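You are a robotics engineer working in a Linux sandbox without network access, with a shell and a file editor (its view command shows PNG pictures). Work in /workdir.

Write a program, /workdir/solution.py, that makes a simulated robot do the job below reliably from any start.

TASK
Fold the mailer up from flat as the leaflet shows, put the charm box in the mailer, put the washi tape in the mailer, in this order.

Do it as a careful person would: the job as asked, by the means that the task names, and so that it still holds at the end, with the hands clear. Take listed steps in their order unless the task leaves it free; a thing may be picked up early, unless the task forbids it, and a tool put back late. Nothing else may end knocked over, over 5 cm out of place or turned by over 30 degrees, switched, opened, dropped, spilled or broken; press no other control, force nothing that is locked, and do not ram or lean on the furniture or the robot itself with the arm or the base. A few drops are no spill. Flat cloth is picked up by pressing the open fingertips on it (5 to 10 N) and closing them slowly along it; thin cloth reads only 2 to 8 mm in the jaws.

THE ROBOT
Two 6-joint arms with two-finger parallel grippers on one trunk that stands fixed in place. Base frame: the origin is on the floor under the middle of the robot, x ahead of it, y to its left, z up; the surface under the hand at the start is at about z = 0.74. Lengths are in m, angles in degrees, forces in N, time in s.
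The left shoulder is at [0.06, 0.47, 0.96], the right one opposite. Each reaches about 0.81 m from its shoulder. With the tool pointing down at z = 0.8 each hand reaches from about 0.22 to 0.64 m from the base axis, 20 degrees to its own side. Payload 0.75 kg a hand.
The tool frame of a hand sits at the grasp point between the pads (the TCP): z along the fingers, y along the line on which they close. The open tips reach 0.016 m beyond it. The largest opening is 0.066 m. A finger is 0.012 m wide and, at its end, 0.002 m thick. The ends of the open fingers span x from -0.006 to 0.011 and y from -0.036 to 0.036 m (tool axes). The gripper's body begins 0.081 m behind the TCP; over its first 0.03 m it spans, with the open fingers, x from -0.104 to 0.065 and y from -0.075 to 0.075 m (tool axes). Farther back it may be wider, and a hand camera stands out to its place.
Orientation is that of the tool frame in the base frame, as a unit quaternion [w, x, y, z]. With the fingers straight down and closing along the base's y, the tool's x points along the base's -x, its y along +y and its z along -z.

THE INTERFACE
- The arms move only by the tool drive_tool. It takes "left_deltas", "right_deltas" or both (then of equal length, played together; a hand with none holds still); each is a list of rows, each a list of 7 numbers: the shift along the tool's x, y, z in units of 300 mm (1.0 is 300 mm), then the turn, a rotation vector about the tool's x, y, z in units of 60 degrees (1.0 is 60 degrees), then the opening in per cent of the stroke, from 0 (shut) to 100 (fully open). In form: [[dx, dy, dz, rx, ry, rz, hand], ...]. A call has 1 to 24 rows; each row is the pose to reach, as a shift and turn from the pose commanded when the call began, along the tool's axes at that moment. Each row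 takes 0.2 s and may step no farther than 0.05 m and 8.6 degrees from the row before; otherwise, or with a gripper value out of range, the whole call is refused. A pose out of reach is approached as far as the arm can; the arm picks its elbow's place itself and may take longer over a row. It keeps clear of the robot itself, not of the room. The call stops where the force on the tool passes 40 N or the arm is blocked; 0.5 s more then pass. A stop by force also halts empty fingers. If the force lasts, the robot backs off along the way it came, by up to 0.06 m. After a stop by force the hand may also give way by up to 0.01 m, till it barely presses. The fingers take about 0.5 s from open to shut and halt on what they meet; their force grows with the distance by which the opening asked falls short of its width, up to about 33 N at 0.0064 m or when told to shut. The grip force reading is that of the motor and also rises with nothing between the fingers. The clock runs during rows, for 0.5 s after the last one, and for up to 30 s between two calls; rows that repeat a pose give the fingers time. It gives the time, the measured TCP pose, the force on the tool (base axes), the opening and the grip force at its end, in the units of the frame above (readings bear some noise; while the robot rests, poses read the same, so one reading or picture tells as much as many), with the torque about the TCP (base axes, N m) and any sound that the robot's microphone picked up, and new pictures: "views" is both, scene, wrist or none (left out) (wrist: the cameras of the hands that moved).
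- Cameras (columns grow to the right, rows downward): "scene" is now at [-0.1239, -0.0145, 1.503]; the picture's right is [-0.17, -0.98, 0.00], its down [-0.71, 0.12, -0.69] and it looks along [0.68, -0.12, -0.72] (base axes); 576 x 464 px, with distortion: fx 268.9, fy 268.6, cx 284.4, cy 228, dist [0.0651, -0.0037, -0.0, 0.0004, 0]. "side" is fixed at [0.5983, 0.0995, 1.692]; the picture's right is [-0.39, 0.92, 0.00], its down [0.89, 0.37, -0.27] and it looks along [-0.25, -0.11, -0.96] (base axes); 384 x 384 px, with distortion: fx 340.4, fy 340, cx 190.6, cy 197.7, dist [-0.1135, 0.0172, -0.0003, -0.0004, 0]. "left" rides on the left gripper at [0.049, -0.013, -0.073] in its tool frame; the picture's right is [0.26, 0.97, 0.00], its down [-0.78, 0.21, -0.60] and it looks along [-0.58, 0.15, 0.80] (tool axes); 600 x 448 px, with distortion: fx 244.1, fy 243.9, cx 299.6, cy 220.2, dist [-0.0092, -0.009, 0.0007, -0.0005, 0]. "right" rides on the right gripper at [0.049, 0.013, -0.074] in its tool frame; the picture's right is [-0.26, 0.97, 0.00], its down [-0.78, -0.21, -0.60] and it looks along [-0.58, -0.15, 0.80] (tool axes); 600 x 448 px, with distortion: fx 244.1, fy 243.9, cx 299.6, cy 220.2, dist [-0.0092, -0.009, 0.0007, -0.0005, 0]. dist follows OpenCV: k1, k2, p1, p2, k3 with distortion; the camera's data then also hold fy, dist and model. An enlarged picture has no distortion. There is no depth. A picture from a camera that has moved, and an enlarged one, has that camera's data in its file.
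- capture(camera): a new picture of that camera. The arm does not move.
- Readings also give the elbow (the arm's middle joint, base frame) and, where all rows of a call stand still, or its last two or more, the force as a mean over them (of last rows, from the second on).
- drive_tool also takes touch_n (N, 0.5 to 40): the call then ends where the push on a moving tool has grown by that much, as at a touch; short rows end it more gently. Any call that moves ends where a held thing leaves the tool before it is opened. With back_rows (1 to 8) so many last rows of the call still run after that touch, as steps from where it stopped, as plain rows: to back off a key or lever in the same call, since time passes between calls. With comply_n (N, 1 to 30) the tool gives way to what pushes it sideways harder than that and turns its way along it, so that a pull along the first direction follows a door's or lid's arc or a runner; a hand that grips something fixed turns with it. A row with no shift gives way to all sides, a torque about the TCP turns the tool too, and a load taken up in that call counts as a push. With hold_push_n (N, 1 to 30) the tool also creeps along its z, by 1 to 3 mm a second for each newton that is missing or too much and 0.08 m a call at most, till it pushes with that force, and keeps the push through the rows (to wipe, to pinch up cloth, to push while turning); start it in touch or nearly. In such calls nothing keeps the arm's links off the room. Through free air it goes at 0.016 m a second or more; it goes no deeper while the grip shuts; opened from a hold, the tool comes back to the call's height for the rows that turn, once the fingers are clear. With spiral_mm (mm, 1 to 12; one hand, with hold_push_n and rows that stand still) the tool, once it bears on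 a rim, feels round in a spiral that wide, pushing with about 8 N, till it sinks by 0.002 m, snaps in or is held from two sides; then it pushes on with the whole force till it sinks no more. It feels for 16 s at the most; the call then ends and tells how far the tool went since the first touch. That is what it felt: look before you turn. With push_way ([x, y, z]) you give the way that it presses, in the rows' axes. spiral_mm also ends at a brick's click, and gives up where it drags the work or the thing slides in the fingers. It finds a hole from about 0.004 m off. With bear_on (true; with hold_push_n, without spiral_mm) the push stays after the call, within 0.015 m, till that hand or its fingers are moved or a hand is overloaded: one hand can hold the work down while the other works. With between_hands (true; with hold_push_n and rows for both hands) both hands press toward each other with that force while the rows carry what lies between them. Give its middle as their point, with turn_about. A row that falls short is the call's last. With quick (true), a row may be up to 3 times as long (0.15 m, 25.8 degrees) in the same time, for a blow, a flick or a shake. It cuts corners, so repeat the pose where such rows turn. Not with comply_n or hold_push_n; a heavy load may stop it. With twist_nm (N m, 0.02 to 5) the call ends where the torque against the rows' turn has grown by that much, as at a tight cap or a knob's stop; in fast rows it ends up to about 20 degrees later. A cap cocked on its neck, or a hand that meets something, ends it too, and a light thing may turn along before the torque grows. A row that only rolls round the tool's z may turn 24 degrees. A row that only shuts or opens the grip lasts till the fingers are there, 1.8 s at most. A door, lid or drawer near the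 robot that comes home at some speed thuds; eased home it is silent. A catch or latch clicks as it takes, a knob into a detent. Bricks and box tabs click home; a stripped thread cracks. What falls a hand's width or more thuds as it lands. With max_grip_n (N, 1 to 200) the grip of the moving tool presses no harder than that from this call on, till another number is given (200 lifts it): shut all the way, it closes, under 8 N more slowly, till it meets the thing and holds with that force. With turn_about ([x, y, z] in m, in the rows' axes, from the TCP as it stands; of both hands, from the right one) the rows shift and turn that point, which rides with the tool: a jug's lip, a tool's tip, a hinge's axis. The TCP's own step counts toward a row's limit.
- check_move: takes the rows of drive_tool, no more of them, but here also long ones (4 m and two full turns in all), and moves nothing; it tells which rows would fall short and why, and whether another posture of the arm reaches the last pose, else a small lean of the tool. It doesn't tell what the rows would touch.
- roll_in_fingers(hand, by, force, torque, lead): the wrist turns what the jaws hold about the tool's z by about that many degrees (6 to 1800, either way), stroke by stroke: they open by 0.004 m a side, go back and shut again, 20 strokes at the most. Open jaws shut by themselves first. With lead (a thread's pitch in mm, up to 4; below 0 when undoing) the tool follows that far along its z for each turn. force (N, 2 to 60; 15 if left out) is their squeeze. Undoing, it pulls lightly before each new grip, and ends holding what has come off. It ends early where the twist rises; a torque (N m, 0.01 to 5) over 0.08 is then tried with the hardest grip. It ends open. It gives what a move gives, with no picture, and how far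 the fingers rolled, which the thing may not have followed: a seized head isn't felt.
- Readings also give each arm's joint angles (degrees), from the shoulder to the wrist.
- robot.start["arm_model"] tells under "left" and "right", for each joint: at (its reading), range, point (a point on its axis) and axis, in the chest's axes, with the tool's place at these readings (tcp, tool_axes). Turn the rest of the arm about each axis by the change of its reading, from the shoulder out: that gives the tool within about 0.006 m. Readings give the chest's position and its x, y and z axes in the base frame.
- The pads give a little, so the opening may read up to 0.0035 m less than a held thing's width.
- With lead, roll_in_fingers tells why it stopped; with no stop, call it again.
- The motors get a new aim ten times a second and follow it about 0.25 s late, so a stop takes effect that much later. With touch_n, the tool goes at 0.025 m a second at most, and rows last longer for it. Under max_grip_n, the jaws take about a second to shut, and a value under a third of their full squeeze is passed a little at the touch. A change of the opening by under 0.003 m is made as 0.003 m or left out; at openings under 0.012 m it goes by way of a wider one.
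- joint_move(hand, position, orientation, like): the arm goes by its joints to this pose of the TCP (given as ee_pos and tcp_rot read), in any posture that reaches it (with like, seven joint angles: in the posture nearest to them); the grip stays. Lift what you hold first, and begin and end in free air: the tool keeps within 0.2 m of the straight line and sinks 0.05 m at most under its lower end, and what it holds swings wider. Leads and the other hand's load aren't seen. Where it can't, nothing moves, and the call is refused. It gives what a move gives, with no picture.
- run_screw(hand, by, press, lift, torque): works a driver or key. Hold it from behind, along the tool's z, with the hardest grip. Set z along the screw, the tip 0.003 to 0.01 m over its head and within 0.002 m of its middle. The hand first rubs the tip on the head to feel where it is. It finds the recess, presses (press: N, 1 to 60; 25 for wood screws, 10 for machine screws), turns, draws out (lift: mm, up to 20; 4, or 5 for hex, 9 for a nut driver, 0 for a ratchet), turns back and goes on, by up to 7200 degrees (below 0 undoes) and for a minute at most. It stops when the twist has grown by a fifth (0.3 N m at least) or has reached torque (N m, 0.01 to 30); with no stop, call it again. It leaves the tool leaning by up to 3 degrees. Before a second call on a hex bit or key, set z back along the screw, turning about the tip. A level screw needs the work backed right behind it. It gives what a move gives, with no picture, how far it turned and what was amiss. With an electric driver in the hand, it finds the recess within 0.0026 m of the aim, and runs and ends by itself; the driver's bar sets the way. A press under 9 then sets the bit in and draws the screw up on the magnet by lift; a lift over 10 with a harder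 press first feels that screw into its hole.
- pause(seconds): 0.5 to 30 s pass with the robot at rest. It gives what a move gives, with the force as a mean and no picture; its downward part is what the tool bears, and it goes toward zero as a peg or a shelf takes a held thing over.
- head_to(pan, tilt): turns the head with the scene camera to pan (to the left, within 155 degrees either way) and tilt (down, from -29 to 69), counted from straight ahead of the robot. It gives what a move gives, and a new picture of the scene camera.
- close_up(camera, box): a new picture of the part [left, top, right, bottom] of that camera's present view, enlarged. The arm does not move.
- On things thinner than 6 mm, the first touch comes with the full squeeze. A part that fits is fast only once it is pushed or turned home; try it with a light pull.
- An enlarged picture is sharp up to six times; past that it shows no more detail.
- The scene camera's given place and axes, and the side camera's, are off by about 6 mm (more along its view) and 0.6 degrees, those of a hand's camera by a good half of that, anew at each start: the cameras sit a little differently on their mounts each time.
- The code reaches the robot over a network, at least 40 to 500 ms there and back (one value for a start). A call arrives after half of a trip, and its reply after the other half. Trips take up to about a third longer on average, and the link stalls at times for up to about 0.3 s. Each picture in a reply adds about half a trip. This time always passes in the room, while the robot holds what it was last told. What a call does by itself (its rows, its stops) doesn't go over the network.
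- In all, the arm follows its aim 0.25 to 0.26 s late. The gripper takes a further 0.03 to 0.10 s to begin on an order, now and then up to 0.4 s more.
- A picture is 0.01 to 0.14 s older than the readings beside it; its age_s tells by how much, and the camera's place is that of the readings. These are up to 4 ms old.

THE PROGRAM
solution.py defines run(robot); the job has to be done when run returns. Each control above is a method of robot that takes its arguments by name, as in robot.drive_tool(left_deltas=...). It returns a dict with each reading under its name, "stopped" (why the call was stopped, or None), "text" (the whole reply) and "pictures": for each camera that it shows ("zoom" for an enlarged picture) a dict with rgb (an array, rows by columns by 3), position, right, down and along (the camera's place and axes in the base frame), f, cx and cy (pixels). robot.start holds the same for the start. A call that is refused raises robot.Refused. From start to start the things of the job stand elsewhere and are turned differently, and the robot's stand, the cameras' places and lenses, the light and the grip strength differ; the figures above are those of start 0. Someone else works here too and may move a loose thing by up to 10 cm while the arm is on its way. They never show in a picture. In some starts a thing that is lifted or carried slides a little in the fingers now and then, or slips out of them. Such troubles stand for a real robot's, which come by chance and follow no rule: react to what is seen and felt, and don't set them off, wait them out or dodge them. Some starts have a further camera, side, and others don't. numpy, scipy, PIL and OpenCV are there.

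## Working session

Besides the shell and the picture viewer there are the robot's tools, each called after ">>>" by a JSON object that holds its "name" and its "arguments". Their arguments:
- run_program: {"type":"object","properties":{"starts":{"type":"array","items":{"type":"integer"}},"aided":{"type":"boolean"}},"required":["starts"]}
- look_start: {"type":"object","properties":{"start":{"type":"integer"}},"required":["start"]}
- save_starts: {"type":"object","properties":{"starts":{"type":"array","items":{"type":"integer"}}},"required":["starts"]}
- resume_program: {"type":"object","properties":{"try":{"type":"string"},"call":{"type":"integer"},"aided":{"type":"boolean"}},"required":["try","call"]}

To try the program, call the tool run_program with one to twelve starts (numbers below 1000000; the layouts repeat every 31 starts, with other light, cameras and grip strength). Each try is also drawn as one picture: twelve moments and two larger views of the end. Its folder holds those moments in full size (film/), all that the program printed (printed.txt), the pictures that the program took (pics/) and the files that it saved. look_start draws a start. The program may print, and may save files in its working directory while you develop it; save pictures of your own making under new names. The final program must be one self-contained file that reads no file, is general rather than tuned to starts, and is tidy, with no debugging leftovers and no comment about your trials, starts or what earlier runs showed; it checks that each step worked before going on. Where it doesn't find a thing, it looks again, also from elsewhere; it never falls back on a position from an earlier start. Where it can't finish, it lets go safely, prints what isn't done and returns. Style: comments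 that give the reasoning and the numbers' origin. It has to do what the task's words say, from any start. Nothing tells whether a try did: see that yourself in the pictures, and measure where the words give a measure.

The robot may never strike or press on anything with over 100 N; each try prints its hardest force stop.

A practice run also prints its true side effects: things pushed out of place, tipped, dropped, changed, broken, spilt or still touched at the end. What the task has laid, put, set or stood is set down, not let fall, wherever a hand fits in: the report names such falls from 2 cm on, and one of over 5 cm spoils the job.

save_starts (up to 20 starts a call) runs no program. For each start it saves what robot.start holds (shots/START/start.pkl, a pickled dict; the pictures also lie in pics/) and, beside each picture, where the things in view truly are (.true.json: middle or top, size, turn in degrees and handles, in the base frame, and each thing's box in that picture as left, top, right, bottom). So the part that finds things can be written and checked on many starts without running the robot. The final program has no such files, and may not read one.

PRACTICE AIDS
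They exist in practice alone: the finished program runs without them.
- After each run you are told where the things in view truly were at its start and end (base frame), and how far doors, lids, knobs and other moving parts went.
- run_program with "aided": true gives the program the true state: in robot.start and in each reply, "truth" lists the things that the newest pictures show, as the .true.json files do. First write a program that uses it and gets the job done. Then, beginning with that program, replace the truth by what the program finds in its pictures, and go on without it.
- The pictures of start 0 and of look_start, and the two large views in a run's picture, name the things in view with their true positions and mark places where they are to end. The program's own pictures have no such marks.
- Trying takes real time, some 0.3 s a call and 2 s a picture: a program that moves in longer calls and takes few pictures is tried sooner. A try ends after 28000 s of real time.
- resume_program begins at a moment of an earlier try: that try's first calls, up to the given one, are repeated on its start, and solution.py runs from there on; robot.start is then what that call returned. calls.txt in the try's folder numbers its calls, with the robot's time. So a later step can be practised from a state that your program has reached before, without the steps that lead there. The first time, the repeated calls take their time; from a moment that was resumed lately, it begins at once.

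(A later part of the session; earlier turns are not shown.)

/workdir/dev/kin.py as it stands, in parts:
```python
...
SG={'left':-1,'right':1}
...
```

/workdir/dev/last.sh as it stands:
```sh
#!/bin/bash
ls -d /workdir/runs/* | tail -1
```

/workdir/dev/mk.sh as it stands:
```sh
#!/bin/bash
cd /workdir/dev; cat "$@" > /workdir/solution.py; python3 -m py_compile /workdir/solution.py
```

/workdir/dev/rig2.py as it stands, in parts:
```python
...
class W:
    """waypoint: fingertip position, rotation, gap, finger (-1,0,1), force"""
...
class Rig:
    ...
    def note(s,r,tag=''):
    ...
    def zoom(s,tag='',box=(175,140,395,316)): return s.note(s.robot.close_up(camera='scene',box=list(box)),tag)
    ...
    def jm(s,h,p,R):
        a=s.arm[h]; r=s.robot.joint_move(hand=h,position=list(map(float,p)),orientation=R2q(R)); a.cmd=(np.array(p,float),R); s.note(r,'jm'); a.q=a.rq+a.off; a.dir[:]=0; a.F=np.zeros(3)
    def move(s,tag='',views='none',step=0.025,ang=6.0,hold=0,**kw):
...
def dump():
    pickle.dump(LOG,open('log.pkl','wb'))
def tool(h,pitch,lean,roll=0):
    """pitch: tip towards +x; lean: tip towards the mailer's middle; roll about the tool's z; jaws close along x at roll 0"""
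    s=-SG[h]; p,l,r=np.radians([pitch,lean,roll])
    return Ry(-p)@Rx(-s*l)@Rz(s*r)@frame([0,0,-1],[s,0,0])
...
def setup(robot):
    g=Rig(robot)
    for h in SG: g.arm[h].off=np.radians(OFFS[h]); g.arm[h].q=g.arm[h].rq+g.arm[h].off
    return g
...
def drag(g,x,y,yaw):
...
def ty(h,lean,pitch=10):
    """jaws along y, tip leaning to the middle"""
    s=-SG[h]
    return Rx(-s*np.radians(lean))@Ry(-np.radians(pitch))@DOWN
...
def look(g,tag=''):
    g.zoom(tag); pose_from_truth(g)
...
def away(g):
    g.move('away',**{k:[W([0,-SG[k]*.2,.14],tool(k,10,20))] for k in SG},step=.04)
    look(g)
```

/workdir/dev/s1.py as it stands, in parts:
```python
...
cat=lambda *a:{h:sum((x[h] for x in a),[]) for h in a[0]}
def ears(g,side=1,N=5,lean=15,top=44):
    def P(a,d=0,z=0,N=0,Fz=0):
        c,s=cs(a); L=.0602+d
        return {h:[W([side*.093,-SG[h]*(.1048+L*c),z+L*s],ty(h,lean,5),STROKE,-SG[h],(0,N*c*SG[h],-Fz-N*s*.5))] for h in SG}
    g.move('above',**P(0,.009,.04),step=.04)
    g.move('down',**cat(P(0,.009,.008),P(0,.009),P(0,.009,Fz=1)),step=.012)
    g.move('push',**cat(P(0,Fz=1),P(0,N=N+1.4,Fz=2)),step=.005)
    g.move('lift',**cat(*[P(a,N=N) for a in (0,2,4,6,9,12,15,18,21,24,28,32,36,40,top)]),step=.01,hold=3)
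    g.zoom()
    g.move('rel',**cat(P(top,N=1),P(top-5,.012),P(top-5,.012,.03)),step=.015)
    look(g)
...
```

```bash
cd /workdir; sed -n '/#20 /,$p' $(dev/last.sh)/log.txt | cut -c1-150 | sed 's/rot=[0-9.]* //; s/t=[0-9.]* //'
```

```text
   #20  truth [0.418, 0.01, 0.742] -83.0 0 LBE=22 RBE=21
mailer [0.4178 0.0104 0.74  ] 7.19340159352905
#21 pre l tip=[101 181  70] err=[1 1 0] F=[-5.7, 1.4, 1.3] gap=33.8/0 q1=39 q4=62 
#21 pre r tip=[-14 -52  38] err=[ 1 -2 -2] F=[5.4, 4.7, -3.2] gap=0.0/22 q1=39 q4=32 
   #22 under truth [0.418, 0.01, 0.741] -83.0 0 LBE=22 RBE=21
#22 under l tip=[102 143   6] err=[ 2  0 -1] F=[-6.3, 2.4, 2.8] gap=33.8/0 q1=49 q4=56 
#22 under r tip=[-14 -50   2] err=[ 1  0 -1] F=[-1.1, -1.4, 16.1] gap=0.0/22 q1=44 q4=29 
#23 pinch l tip=[103 127  23] err=[3 3 1] F=[-7.5, 4.3, 6.6] gap=1.9/29 q1=49 q4=57 
   #24  truth [0.418, 0.01, 0.741] -83.0 0 LBE=43 RBE=21
#25 crank l tip=[ 92 128  33] err=[3 4 0] F=[5.9, 0.6, -5.8] gap=1.9/29 q1=38 q4=34 
   #26  truth [0.419, 0.01, 0.741] -83.0 0 BW=22 LBE=45 RBE=21
#27 crank l tip=[ 78 129  38] err=[ 2  4 -1] F=[6.5, 0.6, -7.5] gap=1.9/29 q1=35 q4=29 
   #28  truth [0.42, 0.009, 0.742] -84.0 0 BW=43 LBE=46 RBE=21
#29 crank l tip=[ 68 129  38] err=[ 1  4 -2] F=[1.3, 3.1, 2.7] gap=1.9/29 q1=36 q4=39 
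   #30  truth [0.42, 0.009, 0.741] -84.0 0 BW=55 LBE=46 RBE=21
#31 back l tip=[ 90 127  35] err=[5 3 0] F=[-3.1, 1.8, 2.6] gap=1.9/28 q1=37 q4=30 
   #32  truth [0.42, 0.009, 0.741] -84.0 0 BW=27 LBE=45 RBE=21
#33 open l tip=[ 67 158  65] err=[ 0 -1 -1] F=[5.0, -2.7, -4.0] gap=39.9/0 q1=28 q4=32 
   #34  truth [0.42, 0.009, 0.741] -84.0 0 BW=26 LBE=23 RBE=21
#35 pre l tip=[139  41  13] err=[-1  1  3] F=[0.6, 0.1, 3.1] gap=65.7/0 q1=62 q4=69 
#36 raise l tip=[89 45 41] err=[ 3  5 -2] F=[12.5, -4.2, -6.1] gap=66.1/0 q1=50 q4=62 
#36 raise r tip=[-13 -50   2] err=[ 2  0 -1] F=[-3.1, -2.1, 17.5] gap=0.0/22 q1=44 q4=29 
   #37  truth [0.42, 0.01, 0.741] -84.0 0 BW=70 LBE=23 RBE=21
#38 over l tip=[67 49 44] err=[ 7  9 -3] F=[11.7, -1.5, -2.4] gap=66.1/1 q1=41 q4=43 
#38 over r tip=[-13 -50   2] err=[ 2  0 -1] F=[-6.5, -3.6, 17.5] gap=0.0/22 q1=44 q4=29 
   #39  truth [0.418, 0.011, 0.741] -83.0 0 BW=95 LBE=23 RBE=21
#40 over l tip=[62 53 44] err=[13 13  0] F=[12.4, -1.1, -0.3] gap=66.1/0 q1=40 q4=42 
#40 over r tip=[-14 -48   2] err=[ 1  2 -1] F=[-6.7, -1.4, 18.9] gap=0.0/23 q1=44 q4=29 
   #41  truth [0.415, 0.012, 0.741] -81.0 0 BW=95 LBE=23 RBE=21
#42 over l tip=[60 54 44] err=[22 14  6] F=[13.5, -0.1, 3.3] gap=66.1/0 q1=39 q4=39 
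#42 over r tip=[-15 -48   2] err=[ 0  2 -1] F=[-5.7, -2.1, 17.9] gap=0.0/22 q1=44 q4=28 
   #43  truth [0.414, 0.012, 0.741] -80.0 0 BW=95 LBE=23 RBE=21
#44 over l tip=[56 55 38] err=[25 15  8] F=[10.0, 1.7, 6.2] gap=66.1/0 q1=39 q4=38 
#44 over r tip=[-16 -48   2] err=[-1  2 -1] F=[-3.9, -2.4, 17.3] gap=0.0/23 q1=43 q4=29 
   #45  truth [0.411, 0.013, 0.741] -78.0 0 BW=95 LBE=23 RBE=21
#46 over l tip=[54 56 26] err=[28 16  4] F=[11.5, 2.0, 8.0] gap=66.1/0 q1=40 q4=36 
#46 over r tip=[-17 -47   2] err=[-2  3 -1] F=[-4.4, -3.1, 17.5] gap=0.0/22 q1=43 q4=29 
   #47  truth [0.408, 0.013, 0.741] -77.0 0 BW=95 LBE=22 LWT=1 RBE=21
#48 off l tip=[94 41 96] err=[ 0  1 -2] F=[0.1, 0.3, -3.5] gap=65.7/0 q1=40 q4=53 
#48 off r tip=[-18 -49  88] err=[-3  1 -2] F=[-1.3, 0.5, -4.3] gap=0.0/22 q1=33 q4=37 
   #49  truth [0.402, 0.013, 0.741] -75.0 0 BW=55 LBE=22 LWT=1 RBE=21
```

```bash
cd /workdir/dev; cat > e20.py <<'EOF'
def press(g,side,t):
    P=lambda z,F=0:{h:[W([side*.095,-SG[h]*.152,z],ty(h,10,5),0,0,(0,0,-F))] for h in SG}
    g.move('press',**cat(P(.07),P(.003),P(.003,4)),step=.015); g.zoom()
    if t: g.note(g.robot.pause(seconds=t))
    g.move('up',**cat(P(.003),P(.06)),step=.02); g.zoom()
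def run(robot):
    g=setup(robot)
    g.note(robot.head_to(pan=0,tilt=55))
    for h in SG: g.jm(h,[0.40,-0.26*SG[h],.90],tool(h,10,20))
    look(g)
    drag(g,.395,0.02,np.radians(11))
    away(g)
    ears(g)
    press(g,1,0); press(g,1,0); press(g,1,20)
    away(g)
    ears(g,-1,4,top=22)
    press(g,-1,0)
    dump()
EOF
sed -i 's/for a in (0,2,4,6,9,12,15,18,21,24,28,32,36,40,top)\])/for a in [x for x in (0,2,4,6,9,12,15,18,21,24,28,32,36,40) if x<top]+[top]])/' s1.py
./mk.sh kin.py rig2.py s1.py e20.py
```

```text
(no output)
```

>>> {"name": "run_program", "arguments": {"starts": [2], "aided": true}}

```text
start 2: the program ran to its end; ended at 97 s after 46 calls; force stops 0; side effects: none; picture: runs/029_start2/film.png
truly, at the start (base frame, m): mailer middle [0.482, -0.019, 0.741], turned -91.0 degrees; charm box middle [0.616, 0.357, 0.753], turned 58.0 degrees; mailer inside top [0.486, -0.019, 0.743], turned -91.0 degrees; washi tape middle [0.471, -0.331, 0.75], turned 118.0 degrees; mailer right front ear middle [0.382, -0.151, 0.741], turned to 0.0 degrees (shut 90.0, open 0.0); mailer right outer wall middle [0.479, -0.159, 0.741], turned to 0.0 degrees (shut 90.0, open 0.0); mailer right wall top middle [0.478, -0.193, 0.741], turned to 0.0 degrees (shut 90.0, open 0.0); mailer front wall middle [0.384, -0.016, 0.741], turned to 0.0 degrees (shut 90.0, open 0.0); mailer right inner wall middle [0.477, -0.228, 0.741], turned to 0.0 degrees (shut 90.0, open 0.0); mailer right back ear middle [0.576, -0.156, 0.741], turned to 0.0 degrees (shut 90.0, open 0.0); sequin pot middle [0.58, -0.33, 0.759], turned -90.0 degrees; mailer left front ear middle [0.389, 0.119, 0.741], turned to 0.0 degrees (shut 90.0, open 0.0); mailer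 back wall middle [0.581, -0.021, 0.741], turned to 0.0 degrees (shut 90.0, open 0.0)
truly, at the end (base frame, m): mailer middle [0.419, 0.009, 0.742], turned -82.0 degrees; charm box middle [0.616, 0.357, 0.753], turned 58.0 degrees; mailer inside top [0.423, 0.009, 0.743], turned -82.0 degrees; washi tape middle [0.471, -0.331, 0.75], turned 118.0 degrees; mailer right front ear middle [0.343, -0.139, 0.744], turned to 4.8 degrees (shut 90.0, open 0.0); mailer left front ear middle [0.304, 0.128, 0.744], turned to 4.4 degrees (shut 90.0, open 0.0); mailer right wall top middle [0.444, -0.164, 0.742], turned to 0.2 degrees (shut 90.0, open 0.0); mailer right outer wall middle [0.439, -0.13, 0.742], turned to 0.0 degrees (shut 90.0, open 0.0); mailer left outer wall middle [0.398, 0.147, 0.742], turned to 0.0 degrees (shut 90.0, open 0.0); mailer left wall top middle [0.393, 0.182, 0.742], turned to 0.2 degrees (shut 90.0, open 0.0); mailer right inner wall middle [0.449, -0.198, 0.742], turned to -0.0 degrees (shut 90.0, open 0.0); mailer left inner wall middle [0.388, 0.216, 0.742], turned to -0.0 degrees (shut 90.0, open 0.0); mailer front wall middle [0.322, -0.006, 0.742], turned to -0.0 degrees (shut 90.0, open 0.0); mailer right back ear middle [0.534, -0.11, 0.746], turned to 8.1 degrees (shut 90.0, open 0.0); mailer left back ear middle [0.495, 0.156, 0.746], turned to 7.7 degrees (shut 90.0, open 0.0); mailer back wall middle [0.516, 0.023, 0.741], turned to 0.0 degrees (shut 90.0, open 0.0)
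truly, parts that move: mailer right front ear turns from 90 (shut) to 0 (open) degrees: 0 at the start, -0.1 to 21.2 on the way, 4.8 at the end; mailer right outer wall turns from 90 (shut) to 0 (open) degrees: 0 at the start, 0 to 0 on the way, 0 at the end; mailer right wall top turns from 90 (shut) to 0 (open) degrees: 0 at the start, 0 to 0.2 on the way, 0.2 at the end; mailer front wall turns from 90 (shut) to 0 (open) degrees: 0 at the start, 0 to 0 on the way, -0 at the end; mailer right inner wall turns from 90 (shut) to 0 (open) degrees: 0 at the start, 0 to 0 on the way, -0 at the end; mailer right back ear turns from 90 (shut) to 0 (open) degrees: 0 at the start, -0.1 to 46.7 on the way, 8.1 at the end; mailer left front ear turns from 90 (shut) to 0 (open) degrees: 0 at the start, 0 to 19.9 on the way, 4.4 at the end; mailer back wall turns from 90 (shut) to 0 (open) degrees: 0 at the start, 0 to 0 on the way, 0 at the end
```

```bash
cd /workdir; sed -n '/#17 /,$p' $(dev/last.sh)/log.txt | grep truth | cut -c1-150
```

```text
   #18  truth [0.418, 0.01, 0.741] -82.0 0 LBE=45 RBE=47
   #20  truth [0.418, 0.011, 0.742] -82.0 0 LBE=20 RBE=20
   #22  truth [0.417, 0.011, 0.741] -82.0 0 
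   #24  truth [0.417, 0.011, 0.741] -82.0 0 LBE=9 RBE=10
   #26  truth [0.417, 0.011, 0.741] -82.0 0 
   #28  truth [0.416, 0.011, 0.741] -82.0 0 LBE=8 RBE=9
   #30  truth [0.415, 0.011, 0.741] -82.0 0 
   #33  truth [0.415, 0.011, 0.741] -83.0 0 LBE=8 RBE=8
   #35  truth [0.415, 0.011, 0.741] -83.0 0 LBE=8 RBE=8
   #40  truth [0.419, 0.008, 0.742] -82.0 0 LBE=8 LFE=20 RBE=8 RFE=21
   #42  truth [0.419, 0.009, 0.742] -82.0 0 LBE=8 LFE=5 RBE=8 RFE=5
   #44  truth [0.419, 0.009, 0.742] -82.0 0 LBE=8 RBE=8
   #46  truth [0.419, 0.009, 0.742] -82.0 0 LBE=8 LFE=4 RBE=8 RFE=5
```

```bash
cd /workdir; ls; ls dev; cat dev/kin.py; cat dev/rig2.py
```

```text
__pycache__
dev
pics
runs
shots
show.py
solution.py
start0
cal1.pkl
cal1.py
cal2.py
cal3.py
cal4.py
dims.py
e1.py
e10.py
e11.py
e12.py
e13.py
e14.py
e15.py
e16.py
e17.py
e18.py
e19.py
e2.py
e20.py
e3.py
e4.py
e5.py
e6.py
e7.py
e8.py
e9.py
kin.py
kj.py
last.sh
lay.py
lib0.py
mk.sh
mont.py
pnp.py
reach.py
rect.py
rig0.py
rig1.py
rig2.py
s1.py
import numpy as np, time, pickle, cv2
from scipy.spatial.transform import Rotation as Rot
np.set_printoptions(precision=4,suppress=True,linewidth=200)
def q2R(q): return Rot.from_quat([q[1],q[2],q[3],q[0]]).as_matrix()
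def R2q(R):
    x,y,z,w=Rot.from_matrix(R).as_quat(); return [float(w),float(x),float(y),float(z)]
def rv(R): return cv2.Rodrigues(np.ascontiguousarray(R))[0].ravel()
def ex(v): return cv2.Rodrigues(np.asarray(v,float))[0]
def unit(v):
    v=np.asarray(v,float); return v/np.linalg.norm(v)
def frame(z,y):
    z=unit(z); y=np.asarray(y,float); y=unit(y-z*(y@z)); return np.column_stack([np.cross(y,z),y,z])
def Rz(a): c,s=np.cos(a),np.sin(a); return np.array([[c,-s,0],[s,c,0],[0,0,1]])
def Ry(a): c,s=np.cos(a),np.sin(a); return np.array([[c,0,s],[0,1,0],[-s,0,c]])
def Rx(a): c,s=np.cos(a),np.sin(a); return np.array([[1,0,0],[0,c,-s],[0,s,c]])
DOWN=frame([0,0,-1],[0,1,0])
SG={'left':-1,'right':1}
L1,OFF,L2,L3=np.hypot(.06,.3),np.arctan2(.06,.3),.3,.1997
LO=np.radians([-175,-104,13,-175,-105,-175]); HI=np.radians([175,70,178,175,126,175])
def shoulder(h): return np.array([.06,-.47*SG[h],.96])
def chain(h,q):
    s=SG[h]; A=Rz(s*q[0]); B=A@Ry(q[1]); C=B@Ry(q[2]); D=C@Rz(s*q[3]); E=D@Ry(q[4]); F=E@Rz(s*q[5])
    o=shoulder(h); e=o+B@[.06,0,.3]; w=e+C[:,2]*L2; p=w+F[:,2]*L3
    return p,F,np.array([o,o,e,w,w,w]),np.array([s*A[:,2],B[:,1],C[:,1],s*D[:,2],E[:,1],s*F[:,2]])
def fk(h,q): return chain(h,q)[:2]
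def jac(h,q):
    p,_,o,a=chain(h,q); return np.vstack([np.cross(a,p-o).T,a.T])
def ik(h,p,R,near=None):
    """returns q, margin (rad; <0 where out of range)"""
    s=SG[h]; d=p-L3*R[:,2]-shoulder(h); r=np.hypot(d[0],d[1]); D=np.linalg.norm(d)
    c=(D*D-L1*L1-L2*L2)/(2*L1*L2); bend=np.arccos(np.clip(c,-1,1))
    up=np.arctan2(r,d[2])-np.arctan2(L2*np.sin(bend),L1+L2*np.cos(bend))
    q=np.array([s*np.arctan2(d[1],d[0]),up-OFF,bend+OFF,0,0,0])
    W=(Rz(s*q[0])@Ry(q[1]+q[2])).T@R
    a=np.arctan2(W[1,2],W[0,2]); b=np.arccos(np.clip(W[2,2],-1,1)); g=np.arctan2(W[2,1],-W[2,0])
    wrap=lambda x:(x+np.pi)%(2*np.pi)-np.pi
    sols=[np.r_[q[:3],s*a,b,s*g],np.r_[q[:3],wrap(s*a+np.pi),-b,wrap(s*g+np.pi)]]
    if near is None: q=sols[0]
    else:
        sols=[near+wrap(x-near) for x in sols]; q=min(sols,key=lambda x:np.abs(x-near).sum())
    return q,min((q-LO).min(),(HI-q).min(),1-c if c>1 else 9)
def jr(r,h): return np.radians(np.delete(r[h+'_joint angles'],2))
LOG=[]; TXT=open('log.txt','w')
def say(*a): print(*a,file=TXT,flush=True)
DZ={'left':np.array([0,0,.0045]),'right':np.array([0,0,.0008])}
TABLE=.74; TIP=.016; STROKE=.066
SAG=np.radians([0,.14,.16,.6,.5,0]); FRIC=np.radians([.22,.75,.52,.25,.2,.35]); KJ=np.array([100,220,200,15,35,12.])
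def grav(h,q):
    p,F,o,a=chain(h,q); e,w=o[2],o[3]; t=np.zeros(6)
    for m,c,n in((0.8,(o[0]+e)/2,2),(0.9,(e+w)/2,3),(0.9,w+F[:,2]*.07,6)):
        t[:n]+=(np.cross(c-o[:n],[0,0,-9.81*m])*a[:n]).sum(1)
    return t
class Arm:
    def __init__(s,h,r):
        s.h=h; s.off=np.zeros(6); s.dir=np.zeros(6); s.trim=np.zeros(6)
        s.read(r); s.cmd=(s.rp,s.rR); s.q=s.rq.copy(); s.gap=float(np.clip(r[h+'_finger_gap'],0,STROKE)); s.F=np.zeros(3)
    def read(s,r):
        h=s.h; s.rp=np.array(r[h+'_ee_pos'],float); s.rR=q2R(r[h+'_tcp_rot']); s.rq=ik(h,s.rp,s.rR,jr(r,h))[0]; s.rgap=r[h+'_finger_gap']; s.rF=r[h+'_force']
    def true(s):
        p,R=fk(s.h,s.rq+s.off); return p-DZ[s.h],R
    def aim(s):
        p,R=fk(s.h,s.q); return p-DZ[s.h],R
    def row(s,p,R,F,lever=np.zeros(3)):
        q,m=ik(s.h,p+DZ[s.h],R,s.q)
        s.dir=np.clip(s.dir+(q-s.q)/np.radians(.15),-1,1); s.q=q
        c=q-s.off-SAG*grav(s.h,q)+FRIC*s.dir+s.trim+jac(s.h,q).T@np.r_[F,np.cross(R@lever,F)]/KJ
        if m<0 or (c>HI).any() or (c<LO).any(): s.bad=np.round(np.degrees(c))
        return fk(s.h,np.clip(c,LO+.002,HI-.002))
class W:
    """waypoint: fingertip position, rotation, gap, finger (-1,0,1), force"""
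    def __init__(s,tip,R,gap=0.,finger=0,F=(0,0,0),cgap=None):
        s.cgap=gap if cgap is None else cgap; s.tip=np.array(tip,float); s.R=R; s.gap=gap; s.lever=np.array([0,finger*gap/2,TIP]); s.F=np.array(F,float)
class Rig:
    def __init__(s,robot):
        s.robot=robot; s.arm={h:Arm(h,robot.start) for h in SG}; s.n=0; s.c=np.zeros(3); s.M=np.eye(3); s.truth={}
        s.note(robot.start,'start'); s.n=0
    def note(s,r,tag=''):
        s.n+=1
        for h,a in s.arm.items():
            if h+'_ee_pos' in r: a.read(r)
        LOG.append((tag,{h:a.cmd for h,a in s.arm.items()},r))
        if r.get('pictures') and 'truth' in r:
            T={t['name']:t for t in r['truth']}; s.truth=T
            o={''.join(w[0] for w in n.split()[1:]).upper():t['now'] for n,t in T.items() if 'now' in t}
            m=T.get('mailer',{})
            say(f"   #{s.n} {tag} truth",m.get('centre'),m.get('yaw'),m.get('tilt'),' '.join(f'{k}={v:.0f}' for k,v in sorted(o.items()) if abs(v)>.6))
        for l in r['text'].split('\n'):
            if 'sound' in l or 'click' in l or 'thud' in l: say('   ',l)
        return r
    def zoom(s,tag='',box=(175,140,395,316)): return s.note(s.robot.close_up(camera='scene',box=list(box)),tag)
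    def setM(s,x,y,yaw): s.c=np.array([x,y,TABLE]); s.M=Rz(yaw)
    def jm(s,h,p,R):
        a=s.arm[h]; r=s.robot.joint_move(hand=h,position=list(map(float,p)),orientation=R2q(R)); a.cmd=(np.array(p,float),R); s.note(r,'jm'); a.q=a.rq+a.off; a.dir[:]=0; a.F=np.zeros(3)
    def move(s,tag='',views='none',step=0.025,ang=6.0,hold=0,**kw):
        paths={h:kw.pop(h) for h in SG if h in kw}
        nw=len(next(iter(paths.values()))); rows={h:[] for h in paths}
        for h in paths: s.arm[h].bad=None
        for i in range(nw):
            n=1; seg={}
            for h in paths:
                a=s.arm[h]; w=paths[h][i]; p0,R0=a.aim(); t0=p0+R0@w.lever; t1=s.c+s.M@w.tip; dr=rv(R0.T@s.M@w.R)
                seg[h]=(t0,t1,R0,dr,a.F,s.M@w.F,w)
                n=max(n,np.linalg.norm(t1-t0)/step,np.degrees(np.linalg.norm(dr))/ang,np.linalg.norm(s.M@w.F-a.F)/4)
            n=int(np.ceil(n-1e-6))
            for h,(t0,t1,R0,dr,F0,F1,w) in seg.items():
                a=s.arm[h]
                for k in np.arange(1,n+1)/n:
                    R=R0@ex(dr*k); rows[h].append((*a.row(t0+(t1-t0)*k-R@w.lever,R,F0+(F1-F0)*k,w.lever),w.cgap))
                a.F=F1; a.gap=w.gap
        for h in paths:
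            rows[h]+=[rows[h][-1]]*hold
            if s.arm[h].bad is not None: say('UNREACHABLE',tag,h,s.arm[h].bad)
        # split steps that are too long for one row
        out={h:[] for h in paths}; prev={h:s.arm[h].cmd for h in paths}
        for i in range(len(next(iter(rows.values())))):
            n=int(np.ceil(max(max(np.linalg.norm(rows[h][i][0]-prev[h][0])/.048,np.degrees(np.linalg.norm(rv(prev[h][1].T@rows[h][i][1])))/8.3,1) for h in paths)))
            for h in paths:
                (p0,R0),(p,R,g)=prev[h],rows[h][i]
                out[h]+=[(p0+(p-p0)*k/n,R0@ex(rv(R0.T@R)*k/n),g) for k in range(1,n+1)]; prev[h]=(p,R)
        rows=out; N=len(next(iter(rows.values())))
        for b in range(0,N,24):
            args={}
            for h in paths:
                p0,R0=s.arm[h].cmd
                args[h+'_deltas']=[[*map(float,R0.T@(p-p0)/0.3),*map(float,np.degrees(rv(R0.T@R))/60),float(np.clip(g/STROKE*100,0,100))] for p,R,g in rows[h][b:b+24]]
            r=s.robot.drive_tool(views=views if b+24>=N else 'none',**args,**kw)
            for h in paths: s.arm[h].cmd=rows[h][b:b+24][-1][:2]
            s.note(r,tag)
            extra=[l for l in r['text'].split('\n') if 'short' in l]
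            if extra: say('   ',extra)
            if r['stopped'] or extra:
                for h in (SG if r['stopped'] else paths): a=s.arm[h]; a.cmd=(a.rp,a.rR); a.q=a.rq+a.off; a.F=np.zeros(3)
                break
        for h in paths:
            a=s.arm[h]; w=paths[h][-1]; p,R=a.true(); t=s.M.T@(p+R@w.lever-s.c)
            say(f"#{s.n} {tag} {h[0]} t={r.get('t')} tip={np.round(t*1000).astype(int)} err={np.round((t-w.tip)*1000).astype(int)} rot={np.degrees(np.linalg.norm(rv(R.T@s.M@w.R))):.1f} F={a.rF} gap={a.rgap*1000:.1f}/{r[h+'_gripper_force']:.0f} q1={np.degrees(a.rq[1]):.0f} q4={np.degrees(a.rq[4]):.0f}",r['stopped'] or '')
        return r
def dump():
    pickle.dump(LOG,open('log.pkl','wb'))
def tool(h,pitch,lean,roll=0):
    """pitch: tip towards +x; lean: tip towards the mailer's middle; roll about the tool's z; jaws close along x at roll 0"""
    s=-SG[h]; p,l,r=np.radians([pitch,lean,roll])
    return Ry(-p)@Rx(-s*l)@Rz(s*r)@frame([0,0,-1],[s,0,0])
OFFS={'left':[2.1,-0.4,0.6,-3.6,-2.3,1.1],'right':[-0.9,0.5,-1.,1.6,1.9,-0.8]}
def setup(robot):
    g=Rig(robot)
    for h in SG: g.arm[h].off=np.radians(OFFS[h]); g.arm[h].q=g.arm[h].rq+g.arm[h].off
    return g
def pose_from_truth(g):
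    A=[];B=[]
    for n,t in g.truth.items():
        if 'pivot' in t and n.endswith(('outer wall','k wall','t wall')):
            A.append(complex(.0665*(('back' in n)-('front' in n)),.1083*(('left' in n)-('right' in n)))); B.append(complex(*t['pivot'][:2]))
    A.append(0);B.append(complex(*g.truth['mailer']['centre'][:2]))
    A,B=np.array(A),np.array(B); w=np.sum((B-B.mean())*np.conj(A-A.mean())); w/=abs(w); c=B.mean()-w*A.mean()
    g.setM(c.real,c.imag,np.angle(w)); say('mailer',g.c,np.degrees(np.angle(w)))
def tipnow(g,h,w):
    p,R=g.arm[h].true(); return g.M.T@(p+R@w.lever-g.c)
def drag(g,x,y,yaw):
    P=lambda z,F=0:{h:[W([0,-.15*SG[h],z],tool(h,10,20),F=(0,0,-F))] for h in SG}
    g.move('above',**P(.03))
    g.move('down',**P(.004),step=.008)
    g.move('press',**P(.004,4))
    g.setM(x,y,yaw)
    g.move('drag',**P(.004,4),step=.01)
    g.move('rel',**P(.004,0))
    g.move('up',**P(.04))
    g.zoom(); pose_from_truth(g)

def ty(h,lean,pitch=10):
    """jaws along y, tip leaning to the middle"""
    s=-SG[h]
    return Rx(-s*np.radians(lean))@Ry(-np.radians(pitch))@DOWN
def wz(g,h,tag,box=(150,150,450,400)):
    return g.note(g.robot.close_up(camera=h,box=list(box)),tag)
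def look(g,tag=''):
    g.zoom(tag); pose_from_truth(g)
OTHER={'left':'right','right':'left'}

def away(g):
    g.move('away',**{k:[W([0,-SG[k]*.2,.14],tool(k,10,20))] for k in SG},step=.04)
    look(g)
```

```bash
cd /workdir; cat dev/s1.py; cat dev/e19.py; cat dev/e20.py; cat dev/e18.py; cat dev/mk.sh dev/last.sh
```

```text
cs=lambda a:np.array([np.cos(np.radians(a)),np.sin(np.radians(a))])
def ang(g,n): return g.truth.get('mailer '+n,{}).get('now',np.nan)
cat=lambda *a:{h:sum((x[h] for x in a),[]) for h in a[0]}
def ears(g,side=1,N=5,lean=15,top=44):
    def P(a,d=0,z=0,N=0,Fz=0):
        c,s=cs(a); L=.0602+d
        return {h:[W([side*.093,-SG[h]*(.1048+L*c),z+L*s],ty(h,lean,5),STROKE,-SG[h],(0,N*c*SG[h],-Fz-N*s*.5))] for h in SG}
    g.move('above',**P(0,.009,.04),step=.04)
    g.move('down',**cat(P(0,.009,.008),P(0,.009),P(0,.009,Fz=1)),step=.012)
    g.move('push',**cat(P(0,Fz=1),P(0,N=N+1.4,Fz=2)),step=.005)
    g.move('lift',**cat(*[P(a,N=N) for a in [x for x in (0,2,4,6,9,12,15,18,21,24,28,32,36,40) if x<top]+[top]]),step=.01,hold=3)
    g.zoom()
    g.move('rel',**cat(P(top,N=1),P(top-5,.012),P(top-5,.012,.03)),step=.015)
    look(g)
L=.0615
def spin(side,a,p,R):
    """turn a pose about the long wall's hinge"""
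    Q=Ry(-side*np.radians(a)); o=np.array([side*.0665,0,.0015]); return o+Q@(np.array(p)-o),Q@R
def holder(g,h,v,u,F=12):
    H=lambda z,F=0,Fx=0:W([v,-SG[h]*u,z],ty(h,35,5),0,0,(Fx,0,-F))
    return H
def crank(g,h,side,H,top=58,e=45,beta=10):
    s=-SG[h]; o=OTHER[h]; R=ty(h,90-e,-side*beta); v=side*.1
    d=np.array([0,s*cs(e)[0],cs(e)[1]]); grip=np.array([v,s*.1048,.0015])+.028*d
    K=lambda u,z:W([v,s*u,z],R,.034,s)
    g.move('pre',**{h:[K(.18,.07)],o:[H(.04)]},step=.04)
    g.move('under',**{h:[K(.18,.007),K(.155,.006),K(.143,.007)],o:[H(.012),H(.003),H(.003,12)]},step=.015,views='wrist')
    g.move('pinch',**{h:[W(grip,R,.003,cgap=0)]},step=.008,hold=2); g.zoom()
    def C(a,T=0,gap=.003,cg=0,out=0):
        p,Q=spin(side,a,grip+out*d,R); return W(p,Q,gap,0,(-side*T*cs(a)[1],0,T*cs(a)[0]),cgap=cg)
    for A in ((7,14,25),(35,45),(top,)):
        g.move('crank',**{h:[C(a,min(a/14,1)*4) for a in A]},ang=5); g.zoom()
    rest=.62*(top-14)
    g.move('back',**{h:[C(rest+3)]},ang=5); g.zoom()
    g.move('open',**{h:[C(rest+3,0,.04,.04),C(rest+3,0,.04,.04),C(rest+3,0,.04,.04,.05)]},step=.02); g.zoom()
    return rest
def over(g,h,side,H,rest,top=156,u=.04,lean=25,p0=12):
    s=-SG[h]; o=OTHER[h]; fing=side*s
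    def P(v,z,T=0,a=0,pitch=0):
        return W([side*(.0665+v),s*u,z+.0015],tool(h,-side*pitch,lean),STROKE,fing,(-side*T*cs(a)[1],0,T*cs(a)[0]))
    def edge(a,drop,T):
        c=L*cs(a); return P(c[0]-drop*np.tan(np.radians(p0-4))+.0015,c[1]-drop,T,a,p0)
    def face(a,r,T,pitch=0):
        c=r*cs(a)+.0015*np.array([cs(a)[1],-cs(a)[0]]); return P(*c,T,a,pitch)
    g.move('pre',**{h:[P(L+.012,.09,pitch=p0),P(L+.012,.008,pitch=p0)]},step=.03)
    g.move('raise',**{h:[edge(rest,L*cs(rest)[1]-.008,0),edge(40,.019,1.5),edge(55,.018,3),edge(70,.017,3.3)],o:[H(.003,12,side*k) for k in (0,1.5,3,3)]},step=.012); g.zoom()
    for A in ((85,100),(115,),(130,),(143,),(top,)):
        g.move('over',**{h:[face(a,.046,4.4) for a in A],o:[H(.003,12,side*4*cs(a)[1]) for a in A]},step=.012); g.zoom()
    g.move('off',**{h:[face(130,.046,2.5),face(105,.046,1),face(85,.046,0),face(70,.046,0),face(75,.1,0)],o:[H(.003,12,side*2),H(.003,12),H(.003,12),H(.003),H(.09)]},step=.02); g.zoom()
def run(robot):
    g=setup(robot)
    g.note(robot.head_to(pan=0,tilt=55))
    for h in SG: g.jm(h,[0.40,-0.26*SG[h],.90],tool(h,10,20))
    look(g)
    drag(g,.395,0.02,np.radians(11))
    away(g)
    ears(g)
    H=holder(g,'right',-.015,.05)
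    rest=crank(g,'left',1,H)
    over(g,'left',1,H,rest)
    dump()
def press(g,side,t):
    P=lambda z,F=0:{h:[W([side*.095,-SG[h]*.152,z],ty(h,10,5),0,0,(0,0,-F))] for h in SG}
    g.move('press',**cat(P(.07),P(.003),P(.003,4)),step=.015); g.zoom()
    if t: g.note(g.robot.pause(seconds=t))
    g.move('up',**cat(P(.003),P(.06)),step=.02); g.zoom()
def run(robot):
    g=setup(robot)
    g.note(robot.head_to(pan=0,tilt=55))
    for h in SG: g.jm(h,[0.40,-0.26*SG[h],.90],tool(h,10,20))
    look(g)
    drag(g,.395,0.02,np.radians(11))
    away(g)
    ears(g)
    press(g,1,0); press(g,1,0); press(g,1,20)
    away(g)
    ears(g,-1,4,top=22)
    press(g,-1,0)
    dump()
def run(robot):
    g=setup(robot)
    g.note(robot.head_to(pan=0,tilt=55))
    for h in SG: g.jm(h,[0.40,-0.26*SG[h],.90],tool(h,10,20))
    look(g)
    drag(g,.39,0.015,np.radians(8))
    away(g)
    ears(g)
    P=lambda u,z,F=0:{h:[W([.095,-SG[h]*u,z],ty(h,35,10),STROKE,-SG[h],(0,SG[h]*1.5,-F))] for h in SG}
    g.move('under',**cat(P(.185,.06),P(.185,.008),P(.153,.008),P(.142,.025),P(.125,.037),P(.11,.042)),step=.012); g.zoom()
    for u,z,F in ((.095,.04,0),(.083,.035,0),(.074,.027,1),(.069,.017,1),(.067,.007,2)):
        g.move('over',**P(u,z,F),step=.01); g.zoom()
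        if u==.083:
            g.move('off',**cat(P(.11,.04),P(.15,.04)),step=.015); g.zoom()
            g.move('on',**cat(P(.11,.04),P(u,z)),step=.015)
    g.move('off',**cat(P(.074,.027),P(.1,.045),P(.16,.045)),step=.015); g.zoom()
    g.note(robot.pause(seconds=10)); g.zoom()
    dump()
#!/bin/bash
cd /workdir/dev; cat "$@" > /workdir/solution.py; python3 -m py_compile /workdir/solution.py
#!/bin/bash
ls -d /workdir/runs/* | tail -1
```

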